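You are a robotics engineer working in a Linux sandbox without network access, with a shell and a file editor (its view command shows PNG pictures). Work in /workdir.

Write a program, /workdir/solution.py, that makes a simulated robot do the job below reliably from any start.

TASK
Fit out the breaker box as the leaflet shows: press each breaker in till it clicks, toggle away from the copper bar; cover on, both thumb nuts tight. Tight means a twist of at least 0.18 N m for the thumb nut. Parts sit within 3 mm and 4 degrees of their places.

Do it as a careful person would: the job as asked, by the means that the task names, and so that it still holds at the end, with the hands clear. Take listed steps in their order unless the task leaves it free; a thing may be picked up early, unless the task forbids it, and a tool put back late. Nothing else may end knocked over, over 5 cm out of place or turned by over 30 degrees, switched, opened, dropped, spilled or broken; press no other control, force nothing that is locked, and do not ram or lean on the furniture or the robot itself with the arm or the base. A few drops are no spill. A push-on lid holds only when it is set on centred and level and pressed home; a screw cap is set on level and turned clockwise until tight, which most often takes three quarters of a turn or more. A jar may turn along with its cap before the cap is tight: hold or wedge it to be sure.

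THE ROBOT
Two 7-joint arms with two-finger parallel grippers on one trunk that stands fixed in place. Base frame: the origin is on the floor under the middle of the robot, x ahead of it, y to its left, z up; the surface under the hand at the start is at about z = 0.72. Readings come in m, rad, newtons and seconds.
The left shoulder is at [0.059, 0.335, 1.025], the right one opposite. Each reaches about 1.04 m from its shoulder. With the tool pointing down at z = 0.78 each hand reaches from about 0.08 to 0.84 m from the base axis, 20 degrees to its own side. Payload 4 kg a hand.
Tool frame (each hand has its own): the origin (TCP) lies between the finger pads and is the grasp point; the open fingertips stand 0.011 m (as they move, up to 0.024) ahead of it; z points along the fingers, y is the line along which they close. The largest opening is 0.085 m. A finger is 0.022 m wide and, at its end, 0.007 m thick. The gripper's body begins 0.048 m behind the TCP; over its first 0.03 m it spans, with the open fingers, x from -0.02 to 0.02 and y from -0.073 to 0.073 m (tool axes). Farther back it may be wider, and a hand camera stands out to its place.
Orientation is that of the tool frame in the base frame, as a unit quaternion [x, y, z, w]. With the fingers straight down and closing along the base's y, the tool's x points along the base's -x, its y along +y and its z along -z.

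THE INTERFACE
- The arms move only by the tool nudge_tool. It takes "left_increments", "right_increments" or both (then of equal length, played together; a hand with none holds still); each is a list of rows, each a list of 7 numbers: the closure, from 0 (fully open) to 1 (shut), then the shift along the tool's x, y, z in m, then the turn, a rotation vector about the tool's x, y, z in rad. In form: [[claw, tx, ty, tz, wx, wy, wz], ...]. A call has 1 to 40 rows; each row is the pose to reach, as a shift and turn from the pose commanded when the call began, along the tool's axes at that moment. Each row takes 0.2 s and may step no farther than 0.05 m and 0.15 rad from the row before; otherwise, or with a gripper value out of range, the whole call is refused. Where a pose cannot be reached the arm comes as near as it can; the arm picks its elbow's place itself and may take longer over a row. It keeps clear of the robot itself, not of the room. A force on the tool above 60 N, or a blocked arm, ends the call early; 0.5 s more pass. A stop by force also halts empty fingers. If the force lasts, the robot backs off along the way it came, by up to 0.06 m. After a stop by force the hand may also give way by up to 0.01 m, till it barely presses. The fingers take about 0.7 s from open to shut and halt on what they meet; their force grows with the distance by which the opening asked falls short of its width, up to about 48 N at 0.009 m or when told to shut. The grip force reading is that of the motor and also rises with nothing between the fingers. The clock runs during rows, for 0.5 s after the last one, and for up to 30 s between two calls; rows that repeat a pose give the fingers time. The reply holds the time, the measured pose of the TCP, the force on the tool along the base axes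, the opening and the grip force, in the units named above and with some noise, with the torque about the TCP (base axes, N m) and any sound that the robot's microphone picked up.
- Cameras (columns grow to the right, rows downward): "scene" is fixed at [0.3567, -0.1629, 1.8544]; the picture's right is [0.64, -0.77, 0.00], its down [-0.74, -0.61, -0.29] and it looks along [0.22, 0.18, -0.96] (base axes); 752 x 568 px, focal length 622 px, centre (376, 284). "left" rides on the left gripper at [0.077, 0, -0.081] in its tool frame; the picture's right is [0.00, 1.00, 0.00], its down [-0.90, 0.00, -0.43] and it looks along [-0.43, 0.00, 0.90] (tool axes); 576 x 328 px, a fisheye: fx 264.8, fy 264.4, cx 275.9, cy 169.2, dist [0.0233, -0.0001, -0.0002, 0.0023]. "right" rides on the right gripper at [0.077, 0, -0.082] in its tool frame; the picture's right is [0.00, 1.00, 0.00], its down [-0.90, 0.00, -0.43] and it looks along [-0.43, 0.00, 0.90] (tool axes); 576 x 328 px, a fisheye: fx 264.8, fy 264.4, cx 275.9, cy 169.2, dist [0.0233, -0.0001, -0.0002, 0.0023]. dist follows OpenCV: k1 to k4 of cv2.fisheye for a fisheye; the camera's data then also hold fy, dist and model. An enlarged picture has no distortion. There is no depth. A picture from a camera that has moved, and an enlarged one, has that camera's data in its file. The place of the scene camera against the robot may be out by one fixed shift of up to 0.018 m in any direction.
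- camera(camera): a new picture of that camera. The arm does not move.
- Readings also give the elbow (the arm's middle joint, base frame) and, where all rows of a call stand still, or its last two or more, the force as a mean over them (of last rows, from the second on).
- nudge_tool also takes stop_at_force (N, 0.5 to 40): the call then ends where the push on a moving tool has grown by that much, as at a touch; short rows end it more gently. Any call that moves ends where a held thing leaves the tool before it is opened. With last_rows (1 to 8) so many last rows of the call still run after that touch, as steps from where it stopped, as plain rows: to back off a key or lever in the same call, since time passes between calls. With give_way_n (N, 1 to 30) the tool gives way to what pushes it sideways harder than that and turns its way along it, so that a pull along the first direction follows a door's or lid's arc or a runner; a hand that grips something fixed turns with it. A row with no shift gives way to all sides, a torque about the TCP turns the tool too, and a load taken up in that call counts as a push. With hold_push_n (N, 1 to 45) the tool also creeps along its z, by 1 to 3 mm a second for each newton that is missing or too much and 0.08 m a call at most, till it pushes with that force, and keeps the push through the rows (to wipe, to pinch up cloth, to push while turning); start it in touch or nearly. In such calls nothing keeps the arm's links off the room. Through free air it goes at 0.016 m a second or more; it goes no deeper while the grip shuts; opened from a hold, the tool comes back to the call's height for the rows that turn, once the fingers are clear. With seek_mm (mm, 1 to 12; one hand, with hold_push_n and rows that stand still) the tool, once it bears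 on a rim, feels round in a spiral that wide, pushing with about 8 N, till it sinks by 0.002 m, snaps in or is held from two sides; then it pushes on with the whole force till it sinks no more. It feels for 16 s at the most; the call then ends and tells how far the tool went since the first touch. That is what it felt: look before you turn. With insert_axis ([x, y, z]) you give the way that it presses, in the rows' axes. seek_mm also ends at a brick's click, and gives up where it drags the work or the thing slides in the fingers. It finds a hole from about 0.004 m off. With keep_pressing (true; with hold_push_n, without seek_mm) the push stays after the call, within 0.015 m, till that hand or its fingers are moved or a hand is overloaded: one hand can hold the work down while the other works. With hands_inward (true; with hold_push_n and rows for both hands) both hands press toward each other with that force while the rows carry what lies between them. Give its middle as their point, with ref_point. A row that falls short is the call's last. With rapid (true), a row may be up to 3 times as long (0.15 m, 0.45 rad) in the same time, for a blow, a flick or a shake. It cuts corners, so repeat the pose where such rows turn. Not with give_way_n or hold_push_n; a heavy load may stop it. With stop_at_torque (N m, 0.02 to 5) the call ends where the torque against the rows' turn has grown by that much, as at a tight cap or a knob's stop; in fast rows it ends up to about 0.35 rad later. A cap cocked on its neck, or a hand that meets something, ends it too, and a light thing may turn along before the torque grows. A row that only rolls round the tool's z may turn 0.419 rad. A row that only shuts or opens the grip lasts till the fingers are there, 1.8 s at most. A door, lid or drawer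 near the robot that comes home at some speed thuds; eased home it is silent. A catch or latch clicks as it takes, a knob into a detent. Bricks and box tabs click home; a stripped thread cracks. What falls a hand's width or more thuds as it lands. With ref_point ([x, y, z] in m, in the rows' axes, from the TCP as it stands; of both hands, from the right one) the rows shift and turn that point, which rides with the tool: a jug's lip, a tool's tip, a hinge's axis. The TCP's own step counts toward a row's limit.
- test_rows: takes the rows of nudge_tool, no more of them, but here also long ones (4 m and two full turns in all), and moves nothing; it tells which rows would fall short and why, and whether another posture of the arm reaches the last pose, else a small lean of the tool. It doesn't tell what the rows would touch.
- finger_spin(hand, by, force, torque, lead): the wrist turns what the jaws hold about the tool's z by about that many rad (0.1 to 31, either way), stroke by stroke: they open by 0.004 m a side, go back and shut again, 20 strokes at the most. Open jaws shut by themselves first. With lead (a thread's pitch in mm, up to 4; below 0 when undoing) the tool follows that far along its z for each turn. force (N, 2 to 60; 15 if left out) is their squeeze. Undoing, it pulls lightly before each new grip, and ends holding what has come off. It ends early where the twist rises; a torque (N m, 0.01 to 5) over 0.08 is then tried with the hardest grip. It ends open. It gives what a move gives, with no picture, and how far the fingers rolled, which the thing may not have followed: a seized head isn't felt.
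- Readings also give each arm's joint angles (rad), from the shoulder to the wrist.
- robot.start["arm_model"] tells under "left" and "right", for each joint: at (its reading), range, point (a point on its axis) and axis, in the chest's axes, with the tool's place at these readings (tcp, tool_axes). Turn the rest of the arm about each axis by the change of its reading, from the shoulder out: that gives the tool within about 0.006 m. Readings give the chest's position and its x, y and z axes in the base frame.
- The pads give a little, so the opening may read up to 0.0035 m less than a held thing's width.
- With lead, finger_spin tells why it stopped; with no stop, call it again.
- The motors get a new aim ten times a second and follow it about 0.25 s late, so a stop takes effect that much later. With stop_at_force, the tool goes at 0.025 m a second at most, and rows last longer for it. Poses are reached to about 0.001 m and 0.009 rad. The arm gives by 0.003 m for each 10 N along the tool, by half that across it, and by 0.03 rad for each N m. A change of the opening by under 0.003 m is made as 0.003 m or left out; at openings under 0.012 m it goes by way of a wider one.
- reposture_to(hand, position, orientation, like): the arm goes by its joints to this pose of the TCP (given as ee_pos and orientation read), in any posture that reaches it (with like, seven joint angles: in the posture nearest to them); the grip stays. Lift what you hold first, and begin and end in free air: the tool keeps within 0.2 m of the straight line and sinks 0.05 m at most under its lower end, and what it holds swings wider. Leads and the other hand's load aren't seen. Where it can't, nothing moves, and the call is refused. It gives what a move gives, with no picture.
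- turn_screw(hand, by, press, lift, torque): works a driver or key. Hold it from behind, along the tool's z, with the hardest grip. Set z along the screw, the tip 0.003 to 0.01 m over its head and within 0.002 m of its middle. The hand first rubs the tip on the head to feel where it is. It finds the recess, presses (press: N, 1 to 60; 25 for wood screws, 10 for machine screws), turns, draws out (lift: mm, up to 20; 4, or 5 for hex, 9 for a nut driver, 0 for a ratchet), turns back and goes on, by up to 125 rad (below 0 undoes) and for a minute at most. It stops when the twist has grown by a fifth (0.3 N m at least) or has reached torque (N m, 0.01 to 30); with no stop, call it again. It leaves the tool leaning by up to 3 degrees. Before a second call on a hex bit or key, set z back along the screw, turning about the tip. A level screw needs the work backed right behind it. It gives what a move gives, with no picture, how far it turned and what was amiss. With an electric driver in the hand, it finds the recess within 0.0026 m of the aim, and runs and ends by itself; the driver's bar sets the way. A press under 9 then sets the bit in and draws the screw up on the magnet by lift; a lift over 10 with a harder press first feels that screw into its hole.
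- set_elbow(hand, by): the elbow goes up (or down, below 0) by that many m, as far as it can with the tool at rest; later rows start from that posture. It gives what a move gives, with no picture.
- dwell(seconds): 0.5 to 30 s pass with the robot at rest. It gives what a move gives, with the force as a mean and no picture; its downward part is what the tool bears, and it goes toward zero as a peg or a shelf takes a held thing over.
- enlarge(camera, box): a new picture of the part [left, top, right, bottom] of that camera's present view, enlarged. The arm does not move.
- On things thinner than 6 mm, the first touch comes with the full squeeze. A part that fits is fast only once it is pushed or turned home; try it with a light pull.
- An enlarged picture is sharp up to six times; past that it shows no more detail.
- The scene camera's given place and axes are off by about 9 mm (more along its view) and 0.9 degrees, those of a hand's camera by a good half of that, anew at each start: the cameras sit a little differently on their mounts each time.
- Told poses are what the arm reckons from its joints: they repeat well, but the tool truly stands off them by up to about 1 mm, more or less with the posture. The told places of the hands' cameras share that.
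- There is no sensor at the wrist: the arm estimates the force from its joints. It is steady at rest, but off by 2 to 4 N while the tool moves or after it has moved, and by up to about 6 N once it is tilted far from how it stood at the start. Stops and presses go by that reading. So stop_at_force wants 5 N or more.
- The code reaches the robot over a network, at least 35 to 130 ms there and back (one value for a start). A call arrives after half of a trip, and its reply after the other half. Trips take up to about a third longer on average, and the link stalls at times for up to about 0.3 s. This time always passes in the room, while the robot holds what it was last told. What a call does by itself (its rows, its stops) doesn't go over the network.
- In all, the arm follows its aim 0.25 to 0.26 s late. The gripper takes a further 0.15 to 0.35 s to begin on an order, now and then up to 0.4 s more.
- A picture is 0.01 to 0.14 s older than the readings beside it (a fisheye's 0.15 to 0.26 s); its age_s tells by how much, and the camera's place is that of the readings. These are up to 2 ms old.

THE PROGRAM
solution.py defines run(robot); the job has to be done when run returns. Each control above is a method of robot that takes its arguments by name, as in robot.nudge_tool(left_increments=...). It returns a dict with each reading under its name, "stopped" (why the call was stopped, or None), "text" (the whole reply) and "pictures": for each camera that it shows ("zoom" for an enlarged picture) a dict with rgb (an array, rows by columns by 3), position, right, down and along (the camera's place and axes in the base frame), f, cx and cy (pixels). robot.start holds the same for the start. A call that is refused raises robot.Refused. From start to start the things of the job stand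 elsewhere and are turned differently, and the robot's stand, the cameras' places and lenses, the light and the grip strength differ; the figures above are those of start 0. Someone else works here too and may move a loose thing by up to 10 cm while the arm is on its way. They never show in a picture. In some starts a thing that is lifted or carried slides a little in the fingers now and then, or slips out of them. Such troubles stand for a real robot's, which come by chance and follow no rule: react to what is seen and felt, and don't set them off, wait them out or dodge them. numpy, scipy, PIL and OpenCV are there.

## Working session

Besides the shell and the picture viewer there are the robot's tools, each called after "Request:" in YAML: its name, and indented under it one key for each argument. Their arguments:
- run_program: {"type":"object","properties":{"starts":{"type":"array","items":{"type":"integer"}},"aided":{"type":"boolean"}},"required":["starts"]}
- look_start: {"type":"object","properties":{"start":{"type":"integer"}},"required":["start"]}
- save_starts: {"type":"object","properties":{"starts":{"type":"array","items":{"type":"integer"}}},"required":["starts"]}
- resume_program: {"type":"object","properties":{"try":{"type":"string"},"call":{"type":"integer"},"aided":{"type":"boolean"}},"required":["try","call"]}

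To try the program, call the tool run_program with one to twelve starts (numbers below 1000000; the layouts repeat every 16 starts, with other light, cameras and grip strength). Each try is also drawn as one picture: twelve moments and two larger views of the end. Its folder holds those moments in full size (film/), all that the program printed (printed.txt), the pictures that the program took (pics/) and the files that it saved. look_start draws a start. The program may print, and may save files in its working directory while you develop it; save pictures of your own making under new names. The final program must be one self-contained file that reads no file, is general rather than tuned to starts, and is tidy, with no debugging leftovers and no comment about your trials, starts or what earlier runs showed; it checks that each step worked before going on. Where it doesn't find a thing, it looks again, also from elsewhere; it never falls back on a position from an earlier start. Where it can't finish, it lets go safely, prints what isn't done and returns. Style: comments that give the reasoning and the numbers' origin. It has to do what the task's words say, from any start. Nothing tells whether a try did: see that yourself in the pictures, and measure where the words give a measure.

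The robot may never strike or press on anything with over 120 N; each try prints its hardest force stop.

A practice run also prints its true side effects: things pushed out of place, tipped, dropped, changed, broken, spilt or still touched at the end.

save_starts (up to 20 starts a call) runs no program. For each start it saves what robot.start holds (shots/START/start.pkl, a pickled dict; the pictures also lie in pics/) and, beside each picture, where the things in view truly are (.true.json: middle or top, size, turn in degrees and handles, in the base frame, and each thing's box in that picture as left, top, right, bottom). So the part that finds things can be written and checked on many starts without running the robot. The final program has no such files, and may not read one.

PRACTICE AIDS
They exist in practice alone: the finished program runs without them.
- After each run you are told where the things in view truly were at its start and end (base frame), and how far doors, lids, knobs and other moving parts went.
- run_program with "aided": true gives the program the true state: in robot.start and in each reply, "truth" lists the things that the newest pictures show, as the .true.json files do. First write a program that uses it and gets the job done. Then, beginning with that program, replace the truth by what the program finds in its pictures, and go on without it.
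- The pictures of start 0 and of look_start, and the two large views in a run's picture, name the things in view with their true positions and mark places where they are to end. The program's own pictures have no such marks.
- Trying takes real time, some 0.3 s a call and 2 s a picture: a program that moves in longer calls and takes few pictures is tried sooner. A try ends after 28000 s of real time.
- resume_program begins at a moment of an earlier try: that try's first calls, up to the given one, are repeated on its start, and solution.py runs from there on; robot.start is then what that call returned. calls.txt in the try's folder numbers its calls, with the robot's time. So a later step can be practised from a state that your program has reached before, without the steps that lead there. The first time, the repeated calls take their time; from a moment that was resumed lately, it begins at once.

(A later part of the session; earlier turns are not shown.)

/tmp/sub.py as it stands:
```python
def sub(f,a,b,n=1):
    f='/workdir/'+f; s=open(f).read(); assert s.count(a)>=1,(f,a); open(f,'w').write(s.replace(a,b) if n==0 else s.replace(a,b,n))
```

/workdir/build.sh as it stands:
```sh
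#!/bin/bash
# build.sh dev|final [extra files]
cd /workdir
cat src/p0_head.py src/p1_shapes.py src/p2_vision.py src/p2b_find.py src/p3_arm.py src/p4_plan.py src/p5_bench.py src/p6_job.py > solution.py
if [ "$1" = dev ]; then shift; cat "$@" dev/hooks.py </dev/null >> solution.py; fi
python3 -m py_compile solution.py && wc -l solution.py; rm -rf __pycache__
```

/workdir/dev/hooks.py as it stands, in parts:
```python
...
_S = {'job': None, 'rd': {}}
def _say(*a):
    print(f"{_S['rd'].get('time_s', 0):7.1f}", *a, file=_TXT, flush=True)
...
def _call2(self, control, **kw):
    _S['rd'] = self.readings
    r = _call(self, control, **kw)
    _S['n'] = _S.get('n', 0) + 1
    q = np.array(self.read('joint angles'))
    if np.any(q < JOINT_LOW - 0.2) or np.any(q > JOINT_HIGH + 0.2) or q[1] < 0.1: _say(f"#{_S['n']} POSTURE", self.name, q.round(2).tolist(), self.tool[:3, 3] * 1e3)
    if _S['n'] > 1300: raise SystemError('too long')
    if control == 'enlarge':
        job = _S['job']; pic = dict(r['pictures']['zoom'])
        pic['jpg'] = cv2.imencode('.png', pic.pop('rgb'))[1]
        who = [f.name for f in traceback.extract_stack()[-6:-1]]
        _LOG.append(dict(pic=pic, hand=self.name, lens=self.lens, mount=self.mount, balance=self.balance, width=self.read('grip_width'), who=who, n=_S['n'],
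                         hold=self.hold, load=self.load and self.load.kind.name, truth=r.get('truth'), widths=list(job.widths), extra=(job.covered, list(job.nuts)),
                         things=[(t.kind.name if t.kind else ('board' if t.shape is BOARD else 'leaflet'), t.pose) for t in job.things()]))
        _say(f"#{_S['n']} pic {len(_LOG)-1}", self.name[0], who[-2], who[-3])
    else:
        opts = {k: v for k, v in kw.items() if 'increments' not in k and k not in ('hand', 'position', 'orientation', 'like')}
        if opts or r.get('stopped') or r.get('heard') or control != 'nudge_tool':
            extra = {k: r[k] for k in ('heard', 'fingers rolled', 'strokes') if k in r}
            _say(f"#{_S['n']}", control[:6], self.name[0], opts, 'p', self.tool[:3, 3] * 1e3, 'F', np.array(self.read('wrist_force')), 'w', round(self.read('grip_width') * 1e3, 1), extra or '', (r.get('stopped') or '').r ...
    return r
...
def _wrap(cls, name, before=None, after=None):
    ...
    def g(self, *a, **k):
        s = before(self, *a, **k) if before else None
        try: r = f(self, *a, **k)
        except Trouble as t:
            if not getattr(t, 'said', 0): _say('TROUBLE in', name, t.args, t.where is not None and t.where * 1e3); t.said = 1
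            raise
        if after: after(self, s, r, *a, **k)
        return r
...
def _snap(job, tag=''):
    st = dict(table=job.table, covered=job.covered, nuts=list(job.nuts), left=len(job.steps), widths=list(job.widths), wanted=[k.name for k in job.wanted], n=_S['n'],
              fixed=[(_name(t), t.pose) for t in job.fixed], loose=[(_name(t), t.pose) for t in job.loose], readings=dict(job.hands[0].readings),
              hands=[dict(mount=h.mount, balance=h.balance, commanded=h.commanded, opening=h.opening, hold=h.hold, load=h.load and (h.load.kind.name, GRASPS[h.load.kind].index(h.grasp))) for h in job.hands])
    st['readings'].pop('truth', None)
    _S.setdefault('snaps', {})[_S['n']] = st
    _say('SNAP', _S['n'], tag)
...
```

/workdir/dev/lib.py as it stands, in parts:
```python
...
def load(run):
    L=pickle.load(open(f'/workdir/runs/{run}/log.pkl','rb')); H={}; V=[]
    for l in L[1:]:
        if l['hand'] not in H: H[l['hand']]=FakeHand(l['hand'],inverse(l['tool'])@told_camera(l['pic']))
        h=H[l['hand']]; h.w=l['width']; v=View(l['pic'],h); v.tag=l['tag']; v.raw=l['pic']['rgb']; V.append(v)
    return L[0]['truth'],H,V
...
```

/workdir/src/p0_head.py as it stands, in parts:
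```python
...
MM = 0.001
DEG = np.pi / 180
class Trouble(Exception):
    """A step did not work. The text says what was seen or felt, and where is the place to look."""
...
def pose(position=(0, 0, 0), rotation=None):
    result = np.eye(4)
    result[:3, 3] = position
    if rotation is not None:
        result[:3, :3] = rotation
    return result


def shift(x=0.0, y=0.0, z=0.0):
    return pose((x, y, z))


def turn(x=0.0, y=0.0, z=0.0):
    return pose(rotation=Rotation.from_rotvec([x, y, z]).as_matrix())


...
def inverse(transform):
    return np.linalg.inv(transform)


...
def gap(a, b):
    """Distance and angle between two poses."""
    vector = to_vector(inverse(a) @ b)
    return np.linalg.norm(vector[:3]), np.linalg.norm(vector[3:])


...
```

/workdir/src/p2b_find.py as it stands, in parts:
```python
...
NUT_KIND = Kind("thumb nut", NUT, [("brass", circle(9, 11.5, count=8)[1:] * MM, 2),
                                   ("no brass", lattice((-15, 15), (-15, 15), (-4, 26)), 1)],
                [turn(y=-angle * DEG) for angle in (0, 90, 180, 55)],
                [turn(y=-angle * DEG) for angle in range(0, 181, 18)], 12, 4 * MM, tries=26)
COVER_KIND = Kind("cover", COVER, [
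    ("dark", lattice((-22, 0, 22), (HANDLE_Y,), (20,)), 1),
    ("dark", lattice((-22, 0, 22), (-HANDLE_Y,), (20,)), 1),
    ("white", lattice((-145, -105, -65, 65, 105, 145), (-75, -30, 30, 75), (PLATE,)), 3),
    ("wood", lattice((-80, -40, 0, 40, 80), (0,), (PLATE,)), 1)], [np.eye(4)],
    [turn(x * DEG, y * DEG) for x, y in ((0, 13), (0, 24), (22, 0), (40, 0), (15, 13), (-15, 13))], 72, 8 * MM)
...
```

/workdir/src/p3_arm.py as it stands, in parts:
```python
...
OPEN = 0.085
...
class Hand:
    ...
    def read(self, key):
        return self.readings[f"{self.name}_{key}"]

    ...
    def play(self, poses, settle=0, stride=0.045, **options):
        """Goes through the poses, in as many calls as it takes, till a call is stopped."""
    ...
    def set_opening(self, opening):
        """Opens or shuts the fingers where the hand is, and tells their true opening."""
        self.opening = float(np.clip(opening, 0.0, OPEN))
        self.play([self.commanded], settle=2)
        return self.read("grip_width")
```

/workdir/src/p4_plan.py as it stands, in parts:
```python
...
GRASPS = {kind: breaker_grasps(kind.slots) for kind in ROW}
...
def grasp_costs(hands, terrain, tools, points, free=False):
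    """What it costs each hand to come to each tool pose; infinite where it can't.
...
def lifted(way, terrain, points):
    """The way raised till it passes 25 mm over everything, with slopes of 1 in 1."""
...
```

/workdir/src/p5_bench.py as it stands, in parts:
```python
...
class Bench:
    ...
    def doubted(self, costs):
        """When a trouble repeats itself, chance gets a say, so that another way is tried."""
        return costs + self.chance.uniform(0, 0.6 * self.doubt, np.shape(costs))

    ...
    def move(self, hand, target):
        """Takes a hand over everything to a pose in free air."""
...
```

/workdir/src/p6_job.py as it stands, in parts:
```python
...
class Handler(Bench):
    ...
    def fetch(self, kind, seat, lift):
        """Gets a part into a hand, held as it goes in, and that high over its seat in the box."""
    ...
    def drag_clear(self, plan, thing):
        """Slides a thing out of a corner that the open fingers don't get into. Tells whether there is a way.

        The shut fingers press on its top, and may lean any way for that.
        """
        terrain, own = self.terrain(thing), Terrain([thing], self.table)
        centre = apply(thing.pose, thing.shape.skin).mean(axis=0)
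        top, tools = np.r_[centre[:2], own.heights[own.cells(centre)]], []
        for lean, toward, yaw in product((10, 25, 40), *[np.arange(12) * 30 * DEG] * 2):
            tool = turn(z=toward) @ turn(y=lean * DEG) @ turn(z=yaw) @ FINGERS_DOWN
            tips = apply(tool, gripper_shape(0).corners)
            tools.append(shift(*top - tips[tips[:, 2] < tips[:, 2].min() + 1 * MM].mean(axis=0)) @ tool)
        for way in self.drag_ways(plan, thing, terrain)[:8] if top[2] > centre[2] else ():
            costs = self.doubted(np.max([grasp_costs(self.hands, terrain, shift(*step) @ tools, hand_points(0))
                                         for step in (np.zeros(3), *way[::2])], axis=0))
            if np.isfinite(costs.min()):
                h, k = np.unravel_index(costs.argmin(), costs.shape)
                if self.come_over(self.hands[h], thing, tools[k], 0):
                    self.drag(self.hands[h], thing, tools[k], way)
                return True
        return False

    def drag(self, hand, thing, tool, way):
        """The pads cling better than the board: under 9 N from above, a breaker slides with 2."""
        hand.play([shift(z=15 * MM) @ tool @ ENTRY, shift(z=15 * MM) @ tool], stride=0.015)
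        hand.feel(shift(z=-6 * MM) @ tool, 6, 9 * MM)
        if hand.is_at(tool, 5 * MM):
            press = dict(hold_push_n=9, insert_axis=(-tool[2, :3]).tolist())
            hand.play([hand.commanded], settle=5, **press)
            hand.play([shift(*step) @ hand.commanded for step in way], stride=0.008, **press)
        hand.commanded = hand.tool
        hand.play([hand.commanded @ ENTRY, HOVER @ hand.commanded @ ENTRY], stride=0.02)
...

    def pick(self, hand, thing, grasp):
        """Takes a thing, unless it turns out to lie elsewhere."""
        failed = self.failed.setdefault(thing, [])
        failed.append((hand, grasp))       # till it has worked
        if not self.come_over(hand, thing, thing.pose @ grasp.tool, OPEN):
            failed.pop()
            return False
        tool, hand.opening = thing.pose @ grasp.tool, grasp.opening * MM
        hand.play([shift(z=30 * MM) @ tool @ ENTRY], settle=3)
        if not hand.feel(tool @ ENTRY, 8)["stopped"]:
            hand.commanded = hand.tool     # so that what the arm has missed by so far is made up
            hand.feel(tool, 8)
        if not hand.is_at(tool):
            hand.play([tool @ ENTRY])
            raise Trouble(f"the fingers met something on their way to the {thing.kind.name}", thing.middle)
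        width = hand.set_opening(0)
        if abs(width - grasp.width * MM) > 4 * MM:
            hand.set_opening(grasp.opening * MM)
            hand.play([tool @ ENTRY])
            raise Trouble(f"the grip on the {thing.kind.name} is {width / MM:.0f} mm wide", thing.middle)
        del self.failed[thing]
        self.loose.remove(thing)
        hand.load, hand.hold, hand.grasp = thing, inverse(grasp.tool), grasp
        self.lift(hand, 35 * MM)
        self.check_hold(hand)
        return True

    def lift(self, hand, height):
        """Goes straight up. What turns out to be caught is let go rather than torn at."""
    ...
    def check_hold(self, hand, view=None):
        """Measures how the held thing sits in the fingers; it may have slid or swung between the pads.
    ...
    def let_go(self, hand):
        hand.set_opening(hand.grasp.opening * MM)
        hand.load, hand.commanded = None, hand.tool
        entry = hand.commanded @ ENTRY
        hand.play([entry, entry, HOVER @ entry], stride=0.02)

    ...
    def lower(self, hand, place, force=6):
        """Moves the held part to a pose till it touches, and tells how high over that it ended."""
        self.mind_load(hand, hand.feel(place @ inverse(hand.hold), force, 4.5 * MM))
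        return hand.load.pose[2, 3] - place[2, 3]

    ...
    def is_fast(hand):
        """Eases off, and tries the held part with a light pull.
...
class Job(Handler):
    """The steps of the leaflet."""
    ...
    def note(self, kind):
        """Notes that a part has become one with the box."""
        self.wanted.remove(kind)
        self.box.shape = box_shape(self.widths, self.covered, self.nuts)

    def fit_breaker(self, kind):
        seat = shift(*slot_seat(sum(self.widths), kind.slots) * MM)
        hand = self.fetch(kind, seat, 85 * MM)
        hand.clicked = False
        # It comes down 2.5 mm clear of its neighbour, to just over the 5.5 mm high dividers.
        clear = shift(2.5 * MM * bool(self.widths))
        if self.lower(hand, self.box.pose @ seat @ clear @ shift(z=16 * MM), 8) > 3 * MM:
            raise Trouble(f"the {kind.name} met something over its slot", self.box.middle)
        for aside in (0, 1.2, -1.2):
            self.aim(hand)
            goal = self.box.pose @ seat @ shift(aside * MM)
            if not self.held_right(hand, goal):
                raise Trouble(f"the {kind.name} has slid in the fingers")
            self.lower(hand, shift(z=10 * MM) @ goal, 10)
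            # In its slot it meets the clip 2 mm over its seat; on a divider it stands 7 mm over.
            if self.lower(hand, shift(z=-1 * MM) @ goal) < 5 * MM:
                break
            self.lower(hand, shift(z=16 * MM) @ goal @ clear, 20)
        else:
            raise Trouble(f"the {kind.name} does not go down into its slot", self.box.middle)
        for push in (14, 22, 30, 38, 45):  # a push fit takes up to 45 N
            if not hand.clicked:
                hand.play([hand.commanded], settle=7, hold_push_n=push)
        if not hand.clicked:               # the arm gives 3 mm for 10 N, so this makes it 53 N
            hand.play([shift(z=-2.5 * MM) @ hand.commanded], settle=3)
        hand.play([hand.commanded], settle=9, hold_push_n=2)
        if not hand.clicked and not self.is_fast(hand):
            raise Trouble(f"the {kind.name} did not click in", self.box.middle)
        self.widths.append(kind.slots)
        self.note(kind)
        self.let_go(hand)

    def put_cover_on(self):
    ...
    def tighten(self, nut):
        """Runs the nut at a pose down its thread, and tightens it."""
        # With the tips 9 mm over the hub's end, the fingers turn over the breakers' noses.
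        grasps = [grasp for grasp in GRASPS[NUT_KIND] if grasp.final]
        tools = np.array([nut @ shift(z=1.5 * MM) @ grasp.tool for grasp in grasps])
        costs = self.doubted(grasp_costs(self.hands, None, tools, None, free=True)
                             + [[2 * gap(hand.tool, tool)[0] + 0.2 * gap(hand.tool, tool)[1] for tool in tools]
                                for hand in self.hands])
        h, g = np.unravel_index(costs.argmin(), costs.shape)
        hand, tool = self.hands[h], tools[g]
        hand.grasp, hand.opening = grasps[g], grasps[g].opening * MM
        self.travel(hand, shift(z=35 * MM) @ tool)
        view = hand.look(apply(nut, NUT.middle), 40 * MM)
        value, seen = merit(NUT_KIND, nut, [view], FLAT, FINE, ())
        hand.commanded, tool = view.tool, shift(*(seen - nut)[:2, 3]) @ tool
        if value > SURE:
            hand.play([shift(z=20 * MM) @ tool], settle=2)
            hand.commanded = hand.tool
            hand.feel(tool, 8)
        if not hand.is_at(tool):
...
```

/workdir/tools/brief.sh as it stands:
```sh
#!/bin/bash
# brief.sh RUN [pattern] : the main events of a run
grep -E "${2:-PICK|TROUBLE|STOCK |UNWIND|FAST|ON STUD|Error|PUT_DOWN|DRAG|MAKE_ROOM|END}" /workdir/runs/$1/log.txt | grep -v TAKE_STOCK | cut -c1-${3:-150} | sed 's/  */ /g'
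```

```bash
cd /workdir && grep -H "slipped\|has slid\|does not sit" runs/0[12]*/log.txt | sed 's/runs\///; s/log.txt//; s/TROUBLE in//' | cut -c1-150 | head -50; ls runs | wc -l
```

```text
010_start17/:  173.8  check_seat ('the double breaker does not sit in its place',) [595.2 154.2 781.6]
010_start19/:  263.0  check_seat ('the double breaker does not sit in its place',) [595.5 107.  780. ]
010_start29/:  247.9  check_seat ('the double breaker does not sit in its place',) [594.7   3.4 780.9]
010_start29/: 1421.1  fit_breaker ('the ground-fault breaker has slid in the fingers',) False
010_start29/: 1461.0  fit_breaker ('the ground-fault breaker has slid in the fingers',) False
010_start29/: 1624.8  check_seat ('the single breaker does not sit in its place',) [587.4 -50.6 779.4]
011_start17/:  215.3  mind_load ('the ground-fault breaker slipped in the left hand',) [384.6 -19.4 777.8]
011_start17/:  218.1  mind_load ('the ground-fault breaker slipped in the left hand',) [384.9 -19.2 808.3]
011_start17/:  342.8  mind_load ('the single breaker slipped in the right hand',) [380.  -90.5 794.3]
011_start17/:  623.1  mind_load ('the ground-fault breaker slipped in the left hand',) [418.4 -60.1 808.5]
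011_start19/:  402.6  mind_load ('the single breaker slipped in the left hand',) [658.3 385.9 781.1]
011_start19/:  518.0  mind_load ('the single breaker slipped in the left hand',) [549.8 368.5 780.1]
011_start19/:  583.9  mind_load ('the single breaker slipped in the left hand',) [384.2 -70.1 781.7]
011_start19/:  732.3  mind_load ('the ground-fault breaker slipped in the left hand',) [381.2  53.5 779.6]
011_start19/:  863.2  fit_breaker ('the ground-fault breaker has slid in the fingers',) False
012_start17/: 1119.0  mind_load ('the thumb nut slipped in the left hand',) [594.  206.8 825.6]
012_start17/:    raise Trouble(f"the {thing.kind.name} slipped in the {hand.name} hand", thing.middle)
012_start17/:<run_path>.Trouble: the thumb nut slipped in the left hand
017_start17/: 1257.0  start_nut ('the thumb nut has slid in the fingers',) False
018_start17/: 1183.3  mind_load ('the thumb nut slipped in the left hand',) [ 385.1 -138.6  761.1]
018_start17/: 1308.9  mind_load ('the thumb nut slipped in the left hand',) [411.8 -41.1 779.6]
020_start17/: 1343.3  mind_load ('the thumb nut slipped in the right hand',) [384.5 161.2 753.3]
020_start17/: 1475.4  mind_load ('the thumb nut slipped in the right hand',) [383.6  98.5 756.8]
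020_start17/: 1585.5  mind_load ('the thumb nut slipped in the left hand',) [385.5 -27.8 755.6]
020_start17/: 1688.6  mind_load ('the thumb nut slipped in the left hand',) [384.   39.6 760.1]
021_start17/: 1442.0  mind_load ('the thumb nut slipped in the left hand',) [384.1 -80.4 757.4]
022_start40/:  346.5  mind_load ('the single breaker slipped in the left hand',) [578.7 311.5 788.2]
022_start40/:  377.0  mind_load ('the single breaker slipped in the left hand',) [434.  -19.2 805.6]
025_start43/:  200.9  mind_load ('the double breaker slipped in the left hand',) [374.8 -57.4 800.3]
025_start43/:  503.2  mind_load ('the single breaker slipped in the left hand',) [389.5  75.5 788.3]
025_start43/:  649.0  mind_load ('the ground-fault breaker slipped in the left hand',) [385.2  11.1 755.9]
025_start43/:  730.7  mind_load ('the ground-fault breaker slipped in the left hand',) [652.3 121.8 779.2]
025_start43/:  906.4  mind_load ('the single breaker slipped in the left hand',) [384.1  32.7 792.8]
025_start43/: 3421.9  start_nut ('the thumb nut has slid in the fingers',) False
025_start43/: 3519.1  mind_load ('the thumb nut slipped in the right hand',) [385.1 130.  754.3]
025_start43/: 3592.8  start_nut ('the thumb nut has slid in the fingers',) False
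025_start43/: 4054.8  mind_load ('the thumb nut slipped in the left hand',) [343.4 133.2 762.8]
025_start43/: 4119.0  mind_load ('the thumb nut slipped in the left hand',) [380.1  79.3 764.7]
025_start44/:  383.4  mind_load ('the single breaker slipped in the left hand',) [379.6 108.7 797.7]
025_start44/:  747.2  mind_load ('the cover slipped in the right hand',) [ 596.  -409.5  789.2]
025_start46/:  757.5  mind_load ('the single breaker slipped in the right hand',) [ 497.5 -113.7  863.4]
025_start46/:  792.7  mind_load ('the single breaker slipped in the right hand',) [376.    7.4 793.3]
027_start43/:  237.7  mind_load ('the double breaker slipped in the left hand',) [370.7  -5.7 812.3]
027_start43/:  373.5  mind_load ('the ground-fault breaker slipped in the left hand',) [382.6 118.4 804.5]
027_start43/:  593.7  mind_load ('the single breaker slipped in the left hand',) [423.1 118.9 795.3]
027_start46/:  298.6  mind_load ('the single breaker slipped in the left hand',) [384.4  -0.3 781.3]
027_start46/:  345.0  mind_load ('the single breaker slipped in the left hand',) [426.1  -9.9 808.2]
027_start46/:  411.3  mind_load ('the single breaker slipped in the right hand',) [454.1  38.8 821.4]
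027_start46/:  667.0  mind_load ('the ground-fault breaker slipped in the right hand',) [643.4  29.9 857.9]
027_start46/:  819.0  mind_load ('the single breaker slipped in the left hand',) [461.5  73.8 824.4]
57
```

```bash
cd /workdir && cat > /tmp/e1.py <<'EOF'
exec(open('/tmp/sub.py').read())
sub('src/p6_job.py','''    def pick(self, hand, thing, grasp):
        """Takes a thing, unless it turns out to lie elsewhere."""
''','''    def pick(self, hand, thing, grasp):
        """Takes a thing up, unless it turns out to lie elsewhere."""
        if self.grip(hand, thing, grasp):
            self.lift(hand, 35 * MM)
            self.check_hold(hand)
        return hand.load is thing

    def grip(self, hand, thing, grasp):
        """Shuts the fingers on a thing, unless it turns out to lie elsewhere."""
''')
sub('src/p6_job.py','''        self.lift(hand, 35 * MM)
        self.check_hold(hand)
        return True

''','''        return True

    def grasp_in_box(self, kind, place):
        """The handiest hand and grasp for a part that is in its place, where the fingers have room."""
        grasps = [grasp for grasp in GRASPS[kind] if grasp.final]
        tools = np.array([place @ grasp.tool for grasp in grasps])
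        costs = self.doubted(grasp_costs(self.hands, None, tools, None, free=True)
                             + [[np.dot((2, 0.2), gap(hand.tool, tool)) for tool in tools] for hand in self.hands])
        h, g = np.unravel_index(costs.argmin(), costs.shape)
        return self.hands[h], grasps[g]

''')
sub('src/p6_job.py','''        # With the tips 9 mm over the hub's end, the fingers turn over the breakers' noses.
        grasps = [grasp for grasp in GRASPS[NUT_KIND] if grasp.final]
        tools = np.array([nut @ shift(z=1.5 * MM) @ grasp.tool for grasp in grasps])
        costs = self.doubted(grasp_costs(self.hands, None, tools, None, free=True)
                             + [[2 * gap(hand.tool, tool)[0] + 0.2 * gap(hand.tool, tool)[1] for tool in tools]
                                for hand in self.hands])
        h, g = np.unravel_index(costs.argmin(), costs.shape)
        hand, tool = self.hands[h], tools[g]
        hand.grasp, hand.opening = grasps[g], grasps[g].opening * MM
''','''        hand, grasp = self.grasp_in_box(NUT_KIND, nut)
        hand.grasp, hand.opening = grasp, grasp.opening * MM
        # With the tips 9 mm over the hub's end, the fingers turn over the breakers' noses.
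        tool = nut @ shift(z=1.5 * MM) @ grasp.tool
''')
sub('src/p6_job.py','''        hand = self.fetch(kind, seat, 85 * MM)
        hand.clicked = False
        # It comes''','''        hand = self.grip_in_slot(kind, seat) or self.bring_to_slot(kind, seat)
        for push in (14, 22, 30, 38, 45):  # a push fit takes up to 45 N
            if not hand.clicked:
                hand.play([hand.commanded], settle=7, hold_push_n=push)
        if not hand.clicked:               # the arm gives 3 mm for 10 N, so this makes it 53 N
            hand.play([shift(z=-2.5 * MM) @ hand.commanded], settle=3)
        hand.play([hand.commanded], settle=9, hold_push_n=2)
        if not hand.clicked and not self.is_fast(hand):
            raise Trouble(f"the {kind.name} did not click in", self.box.middle)
        self.widths.append(kind.slots)
        self.note(kind)
        self.let_go(hand)

    def grip_in_slot(self, kind, seat):
        """Grips a breaker that has dropped into its slot. It may have clicked, so it isn't lifted. Gives the hand."""
        for thing in list(self.loose):
            if thing.kind is kind and np.all(np.less(gap(self.box.pose @ seat, thing.pose), (5 * MM, 4 * DEG))):
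                hand, grasp = self.grasp_in_box(kind, thing.pose)
                hand.clicked = False
                if not self.grip(hand, thing, grasp):
                    raise Trouble(f"the {kind.name} is not in its slot after all", thing.middle)
                return hand

    def bring_to_slot(self, kind, seat):
        """Fetches a breaker and lowers it onto its clip. Gives the hand."""
        hand = self.fetch(kind, seat, 85 * MM)
        hand.clicked = False
        # It comes''')
sub('src/p6_job.py','''            if self.lower(hand, shift(z=-1 * MM) @ goal) < 5 * MM:
                break
            self.lower(hand, shift(z=16 * MM) @ goal @ clear, 20)
        else:
            raise Trouble(f"the {kind.name} does not go down into its slot", self.box.middle)
        for push in (14, 22, 30, 38, 45):  # a push fit takes up to 45 N
            if not hand.clicked:
                hand.play([hand.commanded], settle=7, hold_push_n=push)
        if not hand.clicked:               # the arm gives 3 mm for 10 N, so this makes it 53 N
            hand.play([shift(z=-2.5 * MM) @ hand.commanded], settle=3)
        hand.play([hand.commanded], settle=9, hold_push_n=2)
        if not hand.clicked and not self.is_fast(hand):
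            raise Trouble(f"the {kind.name} did not click in", self.box.middle)
        self.widths.append(kind.slots)
        self.note(kind)
        self.let_go(hand)
''','''            if self.lower(hand, shift(z=-1 * MM) @ goal) < 5 * MM:
                return hand
            self.lower(hand, shift(z=16 * MM) @ goal @ clear, 20)
        raise Trouble(f"the {kind.name} does not go down into its slot", self.box.middle)
''')
sub('dev/hooks.py',"> 1300: raise","> _S.get('limit', 1300): raise")
EOF
python3 /tmp/e1.py; cat > dev/drops.py <<'EOF'
# stress test: every part is dropped once near the end of its way to the box
_S['limit'] = 2200
_fetch0 = Job.fetch
def _fetch1(self, kind, seat, lift):
    hand = _fetch0(self, kind, seat, lift)
    done = _S.setdefault('dropped', set())
    if len(self.steps) in done: return hand
    done.add(len(self.steps))
    rng = _S.setdefault('rng', np.random.default_rng(int(abs(self.box.pose[0, 3] * 1e7))))
    r = rng.choice([0, 1, 1, 1, 1]) * rng.uniform(0.0, 0.13 if kind is not COVER_KIND else 0.2); a = np.pi + rng.uniform(-1.3, 1.3) * (1 if kind is not COVER_KIND else 1.5)
    t = shift(r * np.cos(a), r * np.sin(a), 0.01 * (r > 0.02)) @ hand.commanded @ turn(z=rng.normal(0, 3.5) * r)
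    try: self.move(hand, t)
    except Trouble: pass
    _say('DROP', kind.name, 'offset', (t - self.box.pose @ seat @ inverse(hand.hold))[:3, 3] * 1e3)
    where = hand.load.middle if hand.load else None
    hand.set_opening(OPEN); hand.load = None
    _snap(self, 'dropped')
    raise Trouble('dropped on purpose', where)
Job.fetch = _fetch1
EOF
./build.sh dev dev/drops.py; rm -rf runs/*/pics; df -h /workdir | tail -1
```

```text
2209 solution.py
/dev/vda        252G  4.5G   77G   6% /
```

Request:
run_program:
  starts: [100,105,110]
  aided: true

```text
start 100: the program crashed; ended at 0 s after 0 calls; force stops 0; side effects: none; picture: runs/032_start100/film.png
truly, at the start (base frame, m): breaker cover middle [0.595, -0.31, 0.753], turned -90.0 degrees; double breaker middle [0.488, 0.417, 0.757], turned -130.0 degrees; ground-fault breaker middle [0.787, 0.284, 0.744], turned 65.0 degrees; single breaker middle [0.662, 0.338, 0.744], turned 108.0 degrees; single breaker middle [0.466, 0.191, 0.742], turned -180.0 degrees; ground-fault breaker middle [0.452, 0.289, 0.739], turned 180.0 degrees; single breaker middle [0.615, 0.427, 0.744], turned -168.0 degrees; single breaker middle [0.779, 0.366, 0.744], turned -7.0 degrees; thumb nut middle [0.754, 0.085, 0.74], turned 48.0 degrees; thumb nut middle [0.715, -0.259, 0.74], turned 124.0 degrees; breaker box middle [0.595, 0.03, 0.771], turned -90.0 degrees; breaker box kit board middle [0.64, -0.01, 0.73], turned -90.0 degrees
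truly, at the end (base frame, m): breaker cover middle [0.595, -0.31, 0.753], turned -90.0 degrees; double breaker middle [0.488, 0.417, 0.757], turned -130.0 degrees; ground-fault breaker middle [0.787, 0.284, 0.744], turned 65.0 degrees; single breaker middle [0.662, 0.338, 0.744], turned 108.0 degrees; single breaker middle [0.466, 0.191, 0.742], turned -180.0 degrees; ground-fault breaker middle [0.452, 0.289, 0.739], turned 180.0 degrees; single breaker middle [0.615, 0.427, 0.744], turned -168.0 degrees; single breaker middle [0.779, 0.366, 0.744], turned -7.0 degrees; thumb nut middle [0.754, 0.085, 0.74], turned 48.0 degrees; thumb nut middle [0.715, -0.259, 0.74], turned 124.0 degrees; breaker box middle [0.595, 0.03, 0.771], turned -90.0 degrees; breaker box kit board middle [0.64, -0.01, 0.73], turned -90.0 degrees
Traceback (most recent call last):
  File "solution.py", line 2081, in <module>
    _S['limit'] = 2200
    ^^
NameError: name '_S' is not defined

start 105: the program crashed; ended at 0 s after 0 calls; force stops 0; side effects: none; picture: runs/032_start105/film.png
truly, at the start (base frame, m): breaker cover middle [0.595, -0.21, 0.753], turned -90.0 degrees; double breaker middle [0.582, 0.359, 0.757], turned 141.0 degrees; ground-fault breaker middle [0.751, 0.148, 0.744], turned 13.0 degrees; single breaker middle [0.725, 0.376, 0.744], turned 165.0 degrees; single breaker middle [0.61, 0.449, 0.744], turned -68.0 degrees; ground-fault breaker middle [0.751, 0.595, 0.74], turned 90.0 degrees; single breaker middle [0.521, 0.463, 0.744], turned -98.0 degrees; single breaker middle [0.75, 0.478, 0.744], turned 24.0 degrees; thumb nut middle [0.777, -0.297, 0.74], turned -60.0 degrees; thumb nut middle [0.71, -0.062, 0.74], turned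 -58.0 degrees; breaker box middle [0.595, 0.13, 0.771], turned -90.0 degrees; breaker box kit board middle [0.639, 0.09, 0.73], turned -90.0 degrees
truly, at the end (base frame, m): breaker cover middle [0.595, -0.21, 0.753], turned -90.0 degrees; double breaker middle [0.582, 0.359, 0.757], turned 141.0 degrees; ground-fault breaker middle [0.751, 0.148, 0.744], turned 13.0 degrees; single breaker middle [0.725, 0.376, 0.744], turned 165.0 degrees; single breaker middle [0.61, 0.449, 0.744], turned -68.0 degrees; ground-fault breaker middle [0.751, 0.595, 0.74], turned 90.0 degrees; single breaker middle [0.521, 0.463, 0.744], turned -98.0 degrees; single breaker middle [0.75, 0.478, 0.744], turned 24.0 degrees; thumb nut middle [0.777, -0.297, 0.74], turned -60.0 degrees; thumb nut middle [0.71, -0.062, 0.74], turned -58.0 degrees; breaker box middle [0.595, 0.13, 0.771], turned -90.0 degrees; breaker box kit board middle [0.639, 0.09, 0.73], turned -90.0 degrees
Traceback (most recent call last):
  File "solution.py", line 2081, in <module>
    _S['limit'] = 2200
    ^^
NameError: name '_S' is not defined

start 110: the program crashed; ended at 0 s after 0 calls; force stops 0; side effects: none; picture: runs/032_start110/film.png
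truly, at the start (base frame, m): breaker cover middle [0.595, -0.36, 0.753], turned -90.0 degrees; double breaker middle [0.821, 0.27, 0.753], turned 0.0 degrees; ground-fault breaker middle [0.489, 0.263, 0.744], turned 47.0 degrees; single breaker middle [0.675, 0.283, 0.744], turned 130.0 degrees; single breaker middle [0.582, 0.45, 0.739], turned 90.0 degrees; ground-fault breaker middle [0.722, -0.036, 0.744], turned -168.0 degrees; single breaker middle [0.56, 0.257, 0.769], turned 30.0 degrees; single breaker middle [0.706, 0.395, 0.744], turned 144.0 degrees; thumb nut middle [0.833, -0.363, 0.728], turned -21.0 degrees; thumb nut middle [0.739, -0.153, 0.74], turned -122.0 degrees; breaker box middle [0.595, -0.02, 0.771], turned -90.0 degrees; breaker box kit board middle [0.64, -0.06, 0.73], turned -90.0 degrees
truly, at the end (base frame, m): breaker cover middle [0.595, -0.36, 0.753], turned -90.0 degrees; double breaker middle [0.821, 0.27, 0.753], turned 0.0 degrees; ground-fault breaker middle [0.489, 0.263, 0.744], turned 47.0 degrees; single breaker middle [0.675, 0.283, 0.744], turned 130.0 degrees; single breaker middle [0.582, 0.45, 0.739], turned 90.0 degrees; ground-fault breaker middle [0.722, -0.036, 0.744], turned -168.0 degrees; single breaker middle [0.56, 0.257, 0.769], turned 30.0 degrees; single breaker middle [0.706, 0.395, 0.744], turned 144.0 degrees; thumb nut middle [0.833, -0.363, 0.728], turned -21.0 degrees; thumb nut middle [0.739, -0.153, 0.74], turned -122.0 degrees; breaker box middle [0.595, -0.02, 0.771], turned -90.0 degrees; breaker box kit board middle [0.64, -0.06, 0.73], turned -90.0 degrees
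Traceback (most recent call last):
  File "solution.py", line 2081, in <module>
    _S['limit'] = 2200
    ^^
NameError: name '_S' is not defined
```

```bash
cd /workdir && cat build.sh
```

```text
#!/bin/bash
# build.sh dev|final [extra files]
cd /workdir
cat src/p0_head.py src/p1_shapes.py src/p2_vision.py src/p2b_find.py src/p3_arm.py src/p4_plan.py src/p5_bench.py src/p6_job.py > solution.py
if [ "$1" = dev ]; then shift; cat "$@" dev/hooks.py </dev/null >> solution.py; fi
python3 -m py_compile solution.py && wc -l solution.py; rm -rf __pycache__
```

```bash
cd /workdir && sed -i 's|cat "\$@" dev/hooks.py|cat dev/hooks.py "$@"|' build.sh && ./build.sh dev dev/drops.py && (cd /tmp && python3 -c "exec(open('/workdir/solution.py').read())")
```

```text
2209 solution.py
```

Request:
run_program:
  starts: [100,105,110]
  aided: true

```text
start 100: the program ran to its end; ended at 3204 s after 1246 calls; force stops 0; side effects: none; picture: runs/033_start100/film.png
truly, at the start (base frame, m): breaker cover middle [0.595, -0.31, 0.753], turned -90.0 degrees; double breaker middle [0.488, 0.417, 0.757], turned -130.0 degrees; ground-fault breaker middle [0.787, 0.284, 0.744], turned 65.0 degrees; single breaker middle [0.662, 0.338, 0.744], turned 108.0 degrees; single breaker middle [0.466, 0.191, 0.742], turned -180.0 degrees; ground-fault breaker middle [0.452, 0.289, 0.739], turned 180.0 degrees; single breaker middle [0.615, 0.427, 0.744], turned -168.0 degrees; single breaker middle [0.779, 0.366, 0.744], turned -7.0 degrees; thumb nut middle [0.754, 0.085, 0.74], turned 48.0 degrees; thumb nut middle [0.715, -0.259, 0.74], turned 124.0 degrees; breaker box middle [0.595, 0.03, 0.771], turned -90.0 degrees; breaker box kit board middle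 [0.64, -0.01, 0.73], turned -90.0 degrees
truly, at the end (base frame, m): breaker cover middle [0.384, -0.307, 0.733], turned -90.0 degrees; double breaker middle [0.595, 0.106, 0.782], turned -90.0 degrees; ground-fault breaker middle [0.597, -0.044, 0.773], turned -88.0 degrees; single breaker middle [0.233, 0.079, 0.732], turned -88.0 degrees; single breaker middle [0.595, 0.043, 0.782], turned -91.0 degrees; ground-fault breaker middle [0.595, 0.068, 0.782], turned -90.0 degrees; single breaker middle [0.595, 0.018, 0.782], turned -90.0 degrees; single breaker middle [0.779, 0.366, 0.744], turned -8.0 degrees; thumb nut middle [0.754, 0.085, 0.74], turned 48.0 degrees; thumb nut middle [0.715, -0.259, 0.74], turned 124.0 degrees
Trouble: dropped on purpose.
Trouble: no double breaker is to be seen.
Trouble: dropped on purpose.
Trouble: dropped on purpose.
Trouble: dropped on purpose.
Trouble: dropped on purpose.
Trouble: the grip on the cover is 0 mm wide.
Trouble: no hand gets at the ground-fault breaker.
Trouble: no hand gets at the ground-fault breaker.
Trouble: no hand gets at the ground-fault breaker.
Trouble: no hand gets at the ground-fault breaker.
Trouble: no hand gets at the ground-fault breaker.
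Trouble: no hand gets at the ground-fault breaker.
Trouble: no hand gets at the ground-fault breaker.
Trouble: no hand gets at the ground-fault breaker.
Trouble: no hand gets at the ground-fault breaker.
Trouble: no hand gets at the ground-fault breaker.
Trouble: no hand gets at the ground-fault breaker.
Trouble: no hand gets at the ground-fault breaker.
Not done: the ground-fault breaker in place 5, the single breaker in place 6, the single breaker in place 7, the cover, the left thumb nut, the right thumb nut

start 105: the program ran to its end; ended at 4948 s after 1935 calls; force stops 1, the hardest at 79 N; side effects: breaker single on the floor; picture: runs/033_start105/film.png
truly, at the start (base frame, m): breaker cover middle [0.595, -0.21, 0.753], turned -90.0 degrees; double breaker middle [0.582, 0.359, 0.757], turned 141.0 degrees; ground-fault breaker middle [0.751, 0.148, 0.744], turned 13.0 degrees; single breaker middle [0.725, 0.376, 0.744], turned 165.0 degrees; single breaker middle [0.61, 0.449, 0.744], turned -68.0 degrees; ground-fault breaker middle [0.751, 0.595, 0.74], turned 90.0 degrees; single breaker middle [0.521, 0.463, 0.744], turned -98.0 degrees; single breaker middle [0.75, 0.478, 0.744], turned 24.0 degrees; thumb nut middle [0.777, -0.297, 0.74], turned -60.0 degrees; thumb nut middle [0.71, -0.062, 0.74], turned -58.0 degrees; breaker box middle [0.595, 0.13, 0.771], turned -90.0 degrees; breaker box kit board middle [0.639, 0.09, 0.73], turned -90.0 degrees
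truly, at the end (base frame, m): breaker cover middle [0.333, -0.405, 0.739], turned -147.0 degrees; double breaker middle [0.525, -0.105, 0.788], turned 147.0 degrees; ground-fault breaker middle [0.558, -0.382, 0.064], turned 90.0 degrees; single breaker middle [0.45, -0.056, 0.781], turned 147.0 degrees; single breaker middle [0.276, 0.486, 0.012], turned 154.0 degrees; ground-fault breaker middle [0.383, 0.037, 0.778], turned 1.0 degrees; single breaker middle [0.472, -0.07, 0.783], turned 147.0 degrees; single breaker middle [0.75, 0.475, 0.744], turned 25.0 degrees; thumb nut middle [0.776, -0.299, 0.74], turned -60.0 degrees; thumb nut middle [0.728, -0.121, 0.74], turned 51.0 degrees
Trouble: dropped on purpose.
Trouble: the ground-fault breaker would not be held the right way.
Trouble: the ground-fault breaker would not be held the right way.
Trouble: dropped on purpose.
Trouble: dropped on purpose.
Trouble: dropped on purpose.
Trouble: dropped on purpose.
Trouble: the ground-fault breaker is caught on something.
Trouble: the ground-fault breaker is caught on something.
Trouble: the ground-fault breaker is caught on something.
Trouble: no ground-fault breaker is to be seen.
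Trouble: the ground-fault breaker is caught on something.
Trouble: the ground-fault breaker slipped in the left hand.
Trouble: the left hand does not get to [ 0.4 -0.1  0.8].
Trouble: the ground-fault breaker is caught on something.
Trouble: no ground-fault breaker is to be seen.
Trouble: the ground-fault breaker is caught on something.
Trouble: no ground-fault breaker is to be seen.
Trouble: the box is not where it was.
Trouble: the left hand does not get to [ 0.4 -0.   0.8].
Trouble: the ground-fault breaker is caught on something.
Not done: the ground-fault breaker in place 5, the single breaker in place 6, the single breaker in place 7, the cover, the left thumb nut, the right thumb nut

start 110: the program ran to its end; ended at 4267 s after 1730 calls; force stops 8, the hardest at 82 N; side effects: none; picture: runs/033_start110/film.png
truly, at the start (base frame, m): breaker cover middle [0.595, -0.36, 0.753], turned -90.0 degrees; double breaker middle [0.821, 0.27, 0.753], turned 0.0 degrees; ground-fault breaker middle [0.489, 0.263, 0.744], turned 47.0 degrees; single breaker middle [0.675, 0.283, 0.744], turned 130.0 degrees; single breaker middle [0.582, 0.45, 0.739], turned 90.0 degrees; ground-fault breaker middle [0.722, -0.036, 0.744], turned -168.0 degrees; single breaker middle [0.56, 0.257, 0.769], turned 30.0 degrees; single breaker middle [0.706, 0.395, 0.744], turned 144.0 degrees; thumb nut middle [0.833, -0.363, 0.728], turned -21.0 degrees; thumb nut middle [0.739, -0.153, 0.74], turned -122.0 degrees; breaker box middle [0.595, -0.02, 0.771], turned -90.0 degrees; breaker box kit board middle [0.64, -0.06, 0.73], turned -90.0 degrees
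truly, at the end (base frame, m): breaker cover middle [0.596, -0.02, 0.811], turned -90.0 degrees; double breaker middle [0.596, 0.056, 0.782], turned -90.0 degrees; ground-fault breaker middle [0.596, 0.018, 0.782], turned -90.0 degrees; single breaker middle [0.596, -0.083, 0.782], turned -90.0 degrees; single breaker middle [0.596, -0.007, 0.782], turned -90.0 degrees; ground-fault breaker middle [0.596, -0.058, 0.782], turned -90.0 degrees; single breaker middle [0.596, -0.033, 0.782], turned -90.0 degrees; single breaker middle [0.596, -0.109, 0.782], turned -90.0 degrees; thumb nut middle [0.522, -0.101, 0.809], turned 34.0 degrees; thumb nut middle [0.596, 0.109, 0.809], turned -179.0 degrees
Trouble: dropped on purpose.
Trouble: the ground-fault breaker would not be held the right way.
Trouble: the ground-fault breaker would not be held the right way.
Trouble: dropped on purpose.
Trouble: dropped on purpose.
Trouble: the single breaker slipped in the left hand.
Trouble: dropped on purpose.
Trouble: the ground-fault breaker slipped in the left hand.
Trouble: the ground-fault breaker slipped in the left hand.
Trouble: dropped on purpose.
Trouble: the ground-fault breaker slipped in the right hand.
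Trouble: dropped on purpose.
Trouble: dropped on purpose.
Trouble: dropped on purpose.
Trouble: the cover slipped in the right hand.
Trouble: dropped on purpose.
Trouble: dropped on purpose.
Trouble: the right hand does not get to [ 0.9 -0.5  0.9].
Trouble: the right hand does not get to [ 0.9 -0.6  0.9].
Trouble: the right hand does not get to [ 0.9 -0.6  0.9].
Trouble: the right hand does not get to [ 0.9 -0.6  0.9].
Trouble: the right hand does not get to [ 0.9 -0.6  0.9].
Trouble: the right hand does not get to [ 0.9 -0.6  0.9].
Trouble: the right hand does not get to [ 0.9 -0.6  0.9].
Trouble: the right hand does not get to [ 0.9 -0.6  0.9].
Trouble: the right hand does not get to [ 0.9 -0.6  0.9].
Trouble: the right hand does not get to [ 0.9 -0.6  0.9].
Trouble: the right hand does not get to [ 0.9 -0.6  0.9].
Trouble: the right hand does not get to [ 0.9 -0.6  0.9].
Trouble: the right hand does not get to [ 0.9 -0.6  0.9].
Not done: the right thumb nut
```

```bash
cd /workdir; tools/brief.sh 033_start100 "PICK|TROUBLE|UNWIND|FAST|Error|PUT_DOWN|DRAG|MAKE_ROOM|END|DROP|POSTURE" 150 | head -70
```

```text
 0.0 #1 POSTURE left [2.18, -0.74, 1.33, 1.61, 0.72, 1.7, 2.32] [ 438.1 322.4 1075. ]
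 5.2 #3 POSTURE left [1.69, -0.79, 1.73, 1.5, 0.78, 1.51, 1.62] [420. 629.4 999.7]
 25.4 #11 POSTURE left [3.06, -1.08, 1.64, 1.17, 1.09, 1.7, 1.93] [564.2 67.3 964.5]
 26.2 #12 POSTURE left [3.06, -1.07, 1.66, 1.17, 1.08, 1.69, 1.94] [565.1 67.2 964.9]
 26.2 UNWIND left [565.1 67.2 964.9] [3.065, -1.07, 1.66, 1.169, 1.077, 1.688, 1.939]
 27.0 #13 POSTURE left [3.06, -1.07, 1.66, 1.17, 1.08, 1.69, 1.94] [565.2 67.2 964.4]
 28.4 #14 POSTURE left [2.82, -0.96, 1.52, 1.19, 1.0, 1.66, 1.91] [ 585.3 132.3 1053.6]
 29.9 #15 POSTURE left [2.58, -0.84, 1.36, 1.21, 0.93, 1.63, 1.86] [ 582.7 195. 1139.6]
 31.5 #16 POSTURE left [2.33, -0.73, 1.22, 1.22, 0.85, 1.61, 1.83] [ 559.5 245.1 1215.4]
 32.9 #17 POSTURE left [2.09, -0.63, 1.06, 1.25, 0.79, 1.58, 1.78] [ 524.3 275.9 1275.9]
 34.4 #18 POSTURE left [1.82, -0.49, 0.93, 1.27, 0.67, 1.53, 1.76] [ 488.3 285.3 1317.6]
 35.6 #19 POSTURE left [1.63, -0.41, 0.77, 1.29, 0.66, 1.53, 1.68] [ 459.9 277.1 1337.1]
 37.2 #20 POSTURE left [1.3, -0.27, 0.6, 1.31, 0.53, 1.48, 1.68] [ 447.9 259. 1334.2]
 38.5 #21 POSTURE left [1.1, -0.17, 0.47, 1.33, 0.47, 1.47, 1.62] [ 451.2 241.4 1309.6]
 40.0 #22 POSTURE left [0.86, -0.05, 0.32, 1.35, 0.4, 1.44, 1.58] [ 466.6 231. 1267.1]
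 41.3 #23 POSTURE left [0.57, 0.06, 0.13, 1.37, 0.33, 1.41, 1.53] [ 487.1 234.2 1212. ]
 83.9 PICK left double breaker [487.7 417.5 757.5] tilt 90 width 74 final False fwd [-0.7 -0. -0.7] tooltilt 45
 138.9 PICK left double breaker [383.5 -68.7 756.8] tilt 0 width 40 final True fwd [ 0. 0. -1.] tooltilt 0
 162.8 DROP double breaker offset [-69.1 -97.1 94.7]
 164.6 TROUBLE in fit_breaker ('dropped on purpose',) [526.8 9. 876.5]
 369.2 TROUBLE in fetch ('no double breaker is to be seen',) False
 560.8 PICK left double breaker [602. -40.7 778. ] tilt 81 width 40 final False fwd [ 1. -0. -0.] tooltilt 9
 619.0 PICK right double breaker [ 383. -188.7 744.4] tilt 90 width 40 final False fwd [ 0.8 -0. -0.6] tooltilt 35
 653.8 PICK left double breaker [383.5 -68.7 756.8] tilt 0 width 40 final True fwd [ 0. 0. -1.] tooltilt 0
 703.8 PICK right ground-fault breaker [452.1 288.9 739.2] tilt 100 width 74 final False fwd [-0.8 -0. -0.6] tooltilt 46
 726.3 #322 POSTURE right [0.96, 1.14, -0.64, 1.38, 1.74, 1.07, 1.18] [436.3 282.2 795.1]
 728.3 #323 POSTURE right [0.97, 1.18, -0.61, 1.37, 1.78, 1.05, 1.13] [436.6 281.9 765.6]
 730.1 #324 POSTURE right [0.96, 1.23, -0.59, 1.32, 1.79, 1.02, 1.15] [452.6 287.6 747.1]
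 732.4 #325 POSTURE right [0.96, 1.23, -0.59, 1.32, 1.79, 1.02, 1.15] [452.4 288.1 747.5]
 734.5 #326 POSTURE right [0.95, 1.17, -0.62, 1.33, 1.75, 1.05, 1.21] [452.7 288.2 782.7]
 734.5 #327 POSTURE right [0.95, 1.17, -0.62, 1.33, 1.75, 1.05, 1.21] [452.7 288.2 782.7]
 735.7 #328 POSTURE right [0.94, 1.14, -0.63, 1.33, 1.72, 1.05, 1.24] [453.3 287.6 799.4]
 751.6 PICK left ground-fault breaker [ 383. -188.7 756.8] tilt 0 width 40 final True fwd [ 0. 0. -1.] tooltilt 0
 782.1 DROP ground-fault breaker offset [-14.7 26.8 95.4]
 784.3 TROUBLE in fit_breaker ('dropped on purpose',) [580.1 95.9 876.7]
 802.9 PICK right ground-fault breaker [539.1 103.5 829.1] tilt 47 width 40 final True fwd [ 0. 0. -1.] tooltilt 47
 877.5 PICK left single breaker [465.4 191.8 740.9] tilt 81 width 40 final False fwd [-0.7 -0. -0.7] tooltilt 37
 917.0 PICK left single breaker [383.5 -68.7 756.8] tilt 0 width 40 final True fwd [ 0. 0. -1.] tooltilt 0
 941.8 DROP single breaker offset [-7.5 -8. 85.4]
 943.6 TROUBLE in fit_breaker ('dropped on purpose',) [588.6 35.5 866.8]
 964.3 PICK left single breaker [585.1 39.9 790.3] tilt 14 width 40 final True fwd [ 0. 0. -1.] tooltilt 14
 1021.4 PICK left single breaker [663.2 339. 743.4] tilt 90 width 74 final False fwd [-0.6 -0. -0.8] tooltilt 55
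 1056.5 PICK left single breaker [383.7 -8.7 756.8] tilt 0 width 40 final True fwd [ 0. 0. -1.] tooltilt 0
 1082.4 DROP single breaker offset [-92.9 24.2 93.7]
 1084.2 TROUBLE in fit_breaker ('dropped on purpose',) [503.1 41. 875.4]
 1265.4 PICK right single breaker [799.1 -98.5 797.7] tilt 30 width 40 final True fwd [ 0. 0. -1.] tooltilt 30
 1487.4 PICK left single breaker [614.8 427.9 743.8] tilt 90 width 74 final False fwd [-1. -0. -0.] tooltilt 0
 1546.2 PICK right single breaker [ 383.3 -128.7 731.7] tilt 90 width 40 final False fwd [-0.8 -0. -0.6] tooltilt 35
 1583.0 PICK left single breaker [383.7 -8.7 756.8] tilt 0 width 40 final True fwd [ 0. 0. -1.] tooltilt 0
 1626.7 PICK left ground-fault breaker [787.8 284.5 744.7] tilt 91 width 74 final False fwd [-0.9 0. 0.3] tooltilt 19
 1659.8 PICK right ground-fault breaker [383.5 -68.7 731.7] tilt 90 width 40 final False fwd [-0.8 -0. -0.6] tooltilt 35
 1694.5 PICK right ground-fault breaker [383.9 51.3 756.8] tilt 0 width 40 final True fwd [ 0. 0. -1.] tooltilt 0
 1716.0 DROP ground-fault breaker offset [-76.1 -61.8 94.1]
 1717.8 TROUBLE in fit_breaker ('dropped on purpose',) [517. -70.7 876.6]
 1931.6 MAKE_ROOM 562.1
 1931.6 PICK right cover [ 593.7 -310.9 753.1] tilt 0 width 12 final True fwd [ 0. 0. -1.] tooltilt 0
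 1985.3 MAKE_ROOM 564.7
 1985.3 PICK left cover [383.7 -8.7 733.1] tilt 0 width 12 final True fwd [ 0. 0. -1.] tooltilt 0
 2008.4 TROUBLE in pick ('the grip on the cover is 0 mm wide',) [384.4 -6.3 733.3]
 2019.7 MAKE_ROOM 569.5
 2019.7 PICK right cover [371.6 50.6 732.7] tilt 0 width 12 final True fwd [ 0. 0. -1.] tooltilt 0
 2055.3 MAKE_ROOM 572.0
 2055.3 TROUBLE in make_room ('no hand gets at the ground-fault breaker',) [597.9 -43.8 771.8]
 2255.7 MAKE_ROOM 665.9
 2255.7 TROUBLE in make_room ('no hand gets at the ground-fault breaker',) [595.6 -45.7 771.9]
 2485.3 MAKE_ROOM 766.9
 2485.3 TROUBLE in make_room ('no hand gets at the ground-fault breaker',) [595.8 -45.4 772.4]
 2537.9 MAKE_ROOM 801.2
 2537.9 TROUBLE in make_room ('no hand gets at the ground-fault breaker',) [595.3 -45.7 773.5]
 2798.2 MAKE_ROOM 888.5
```

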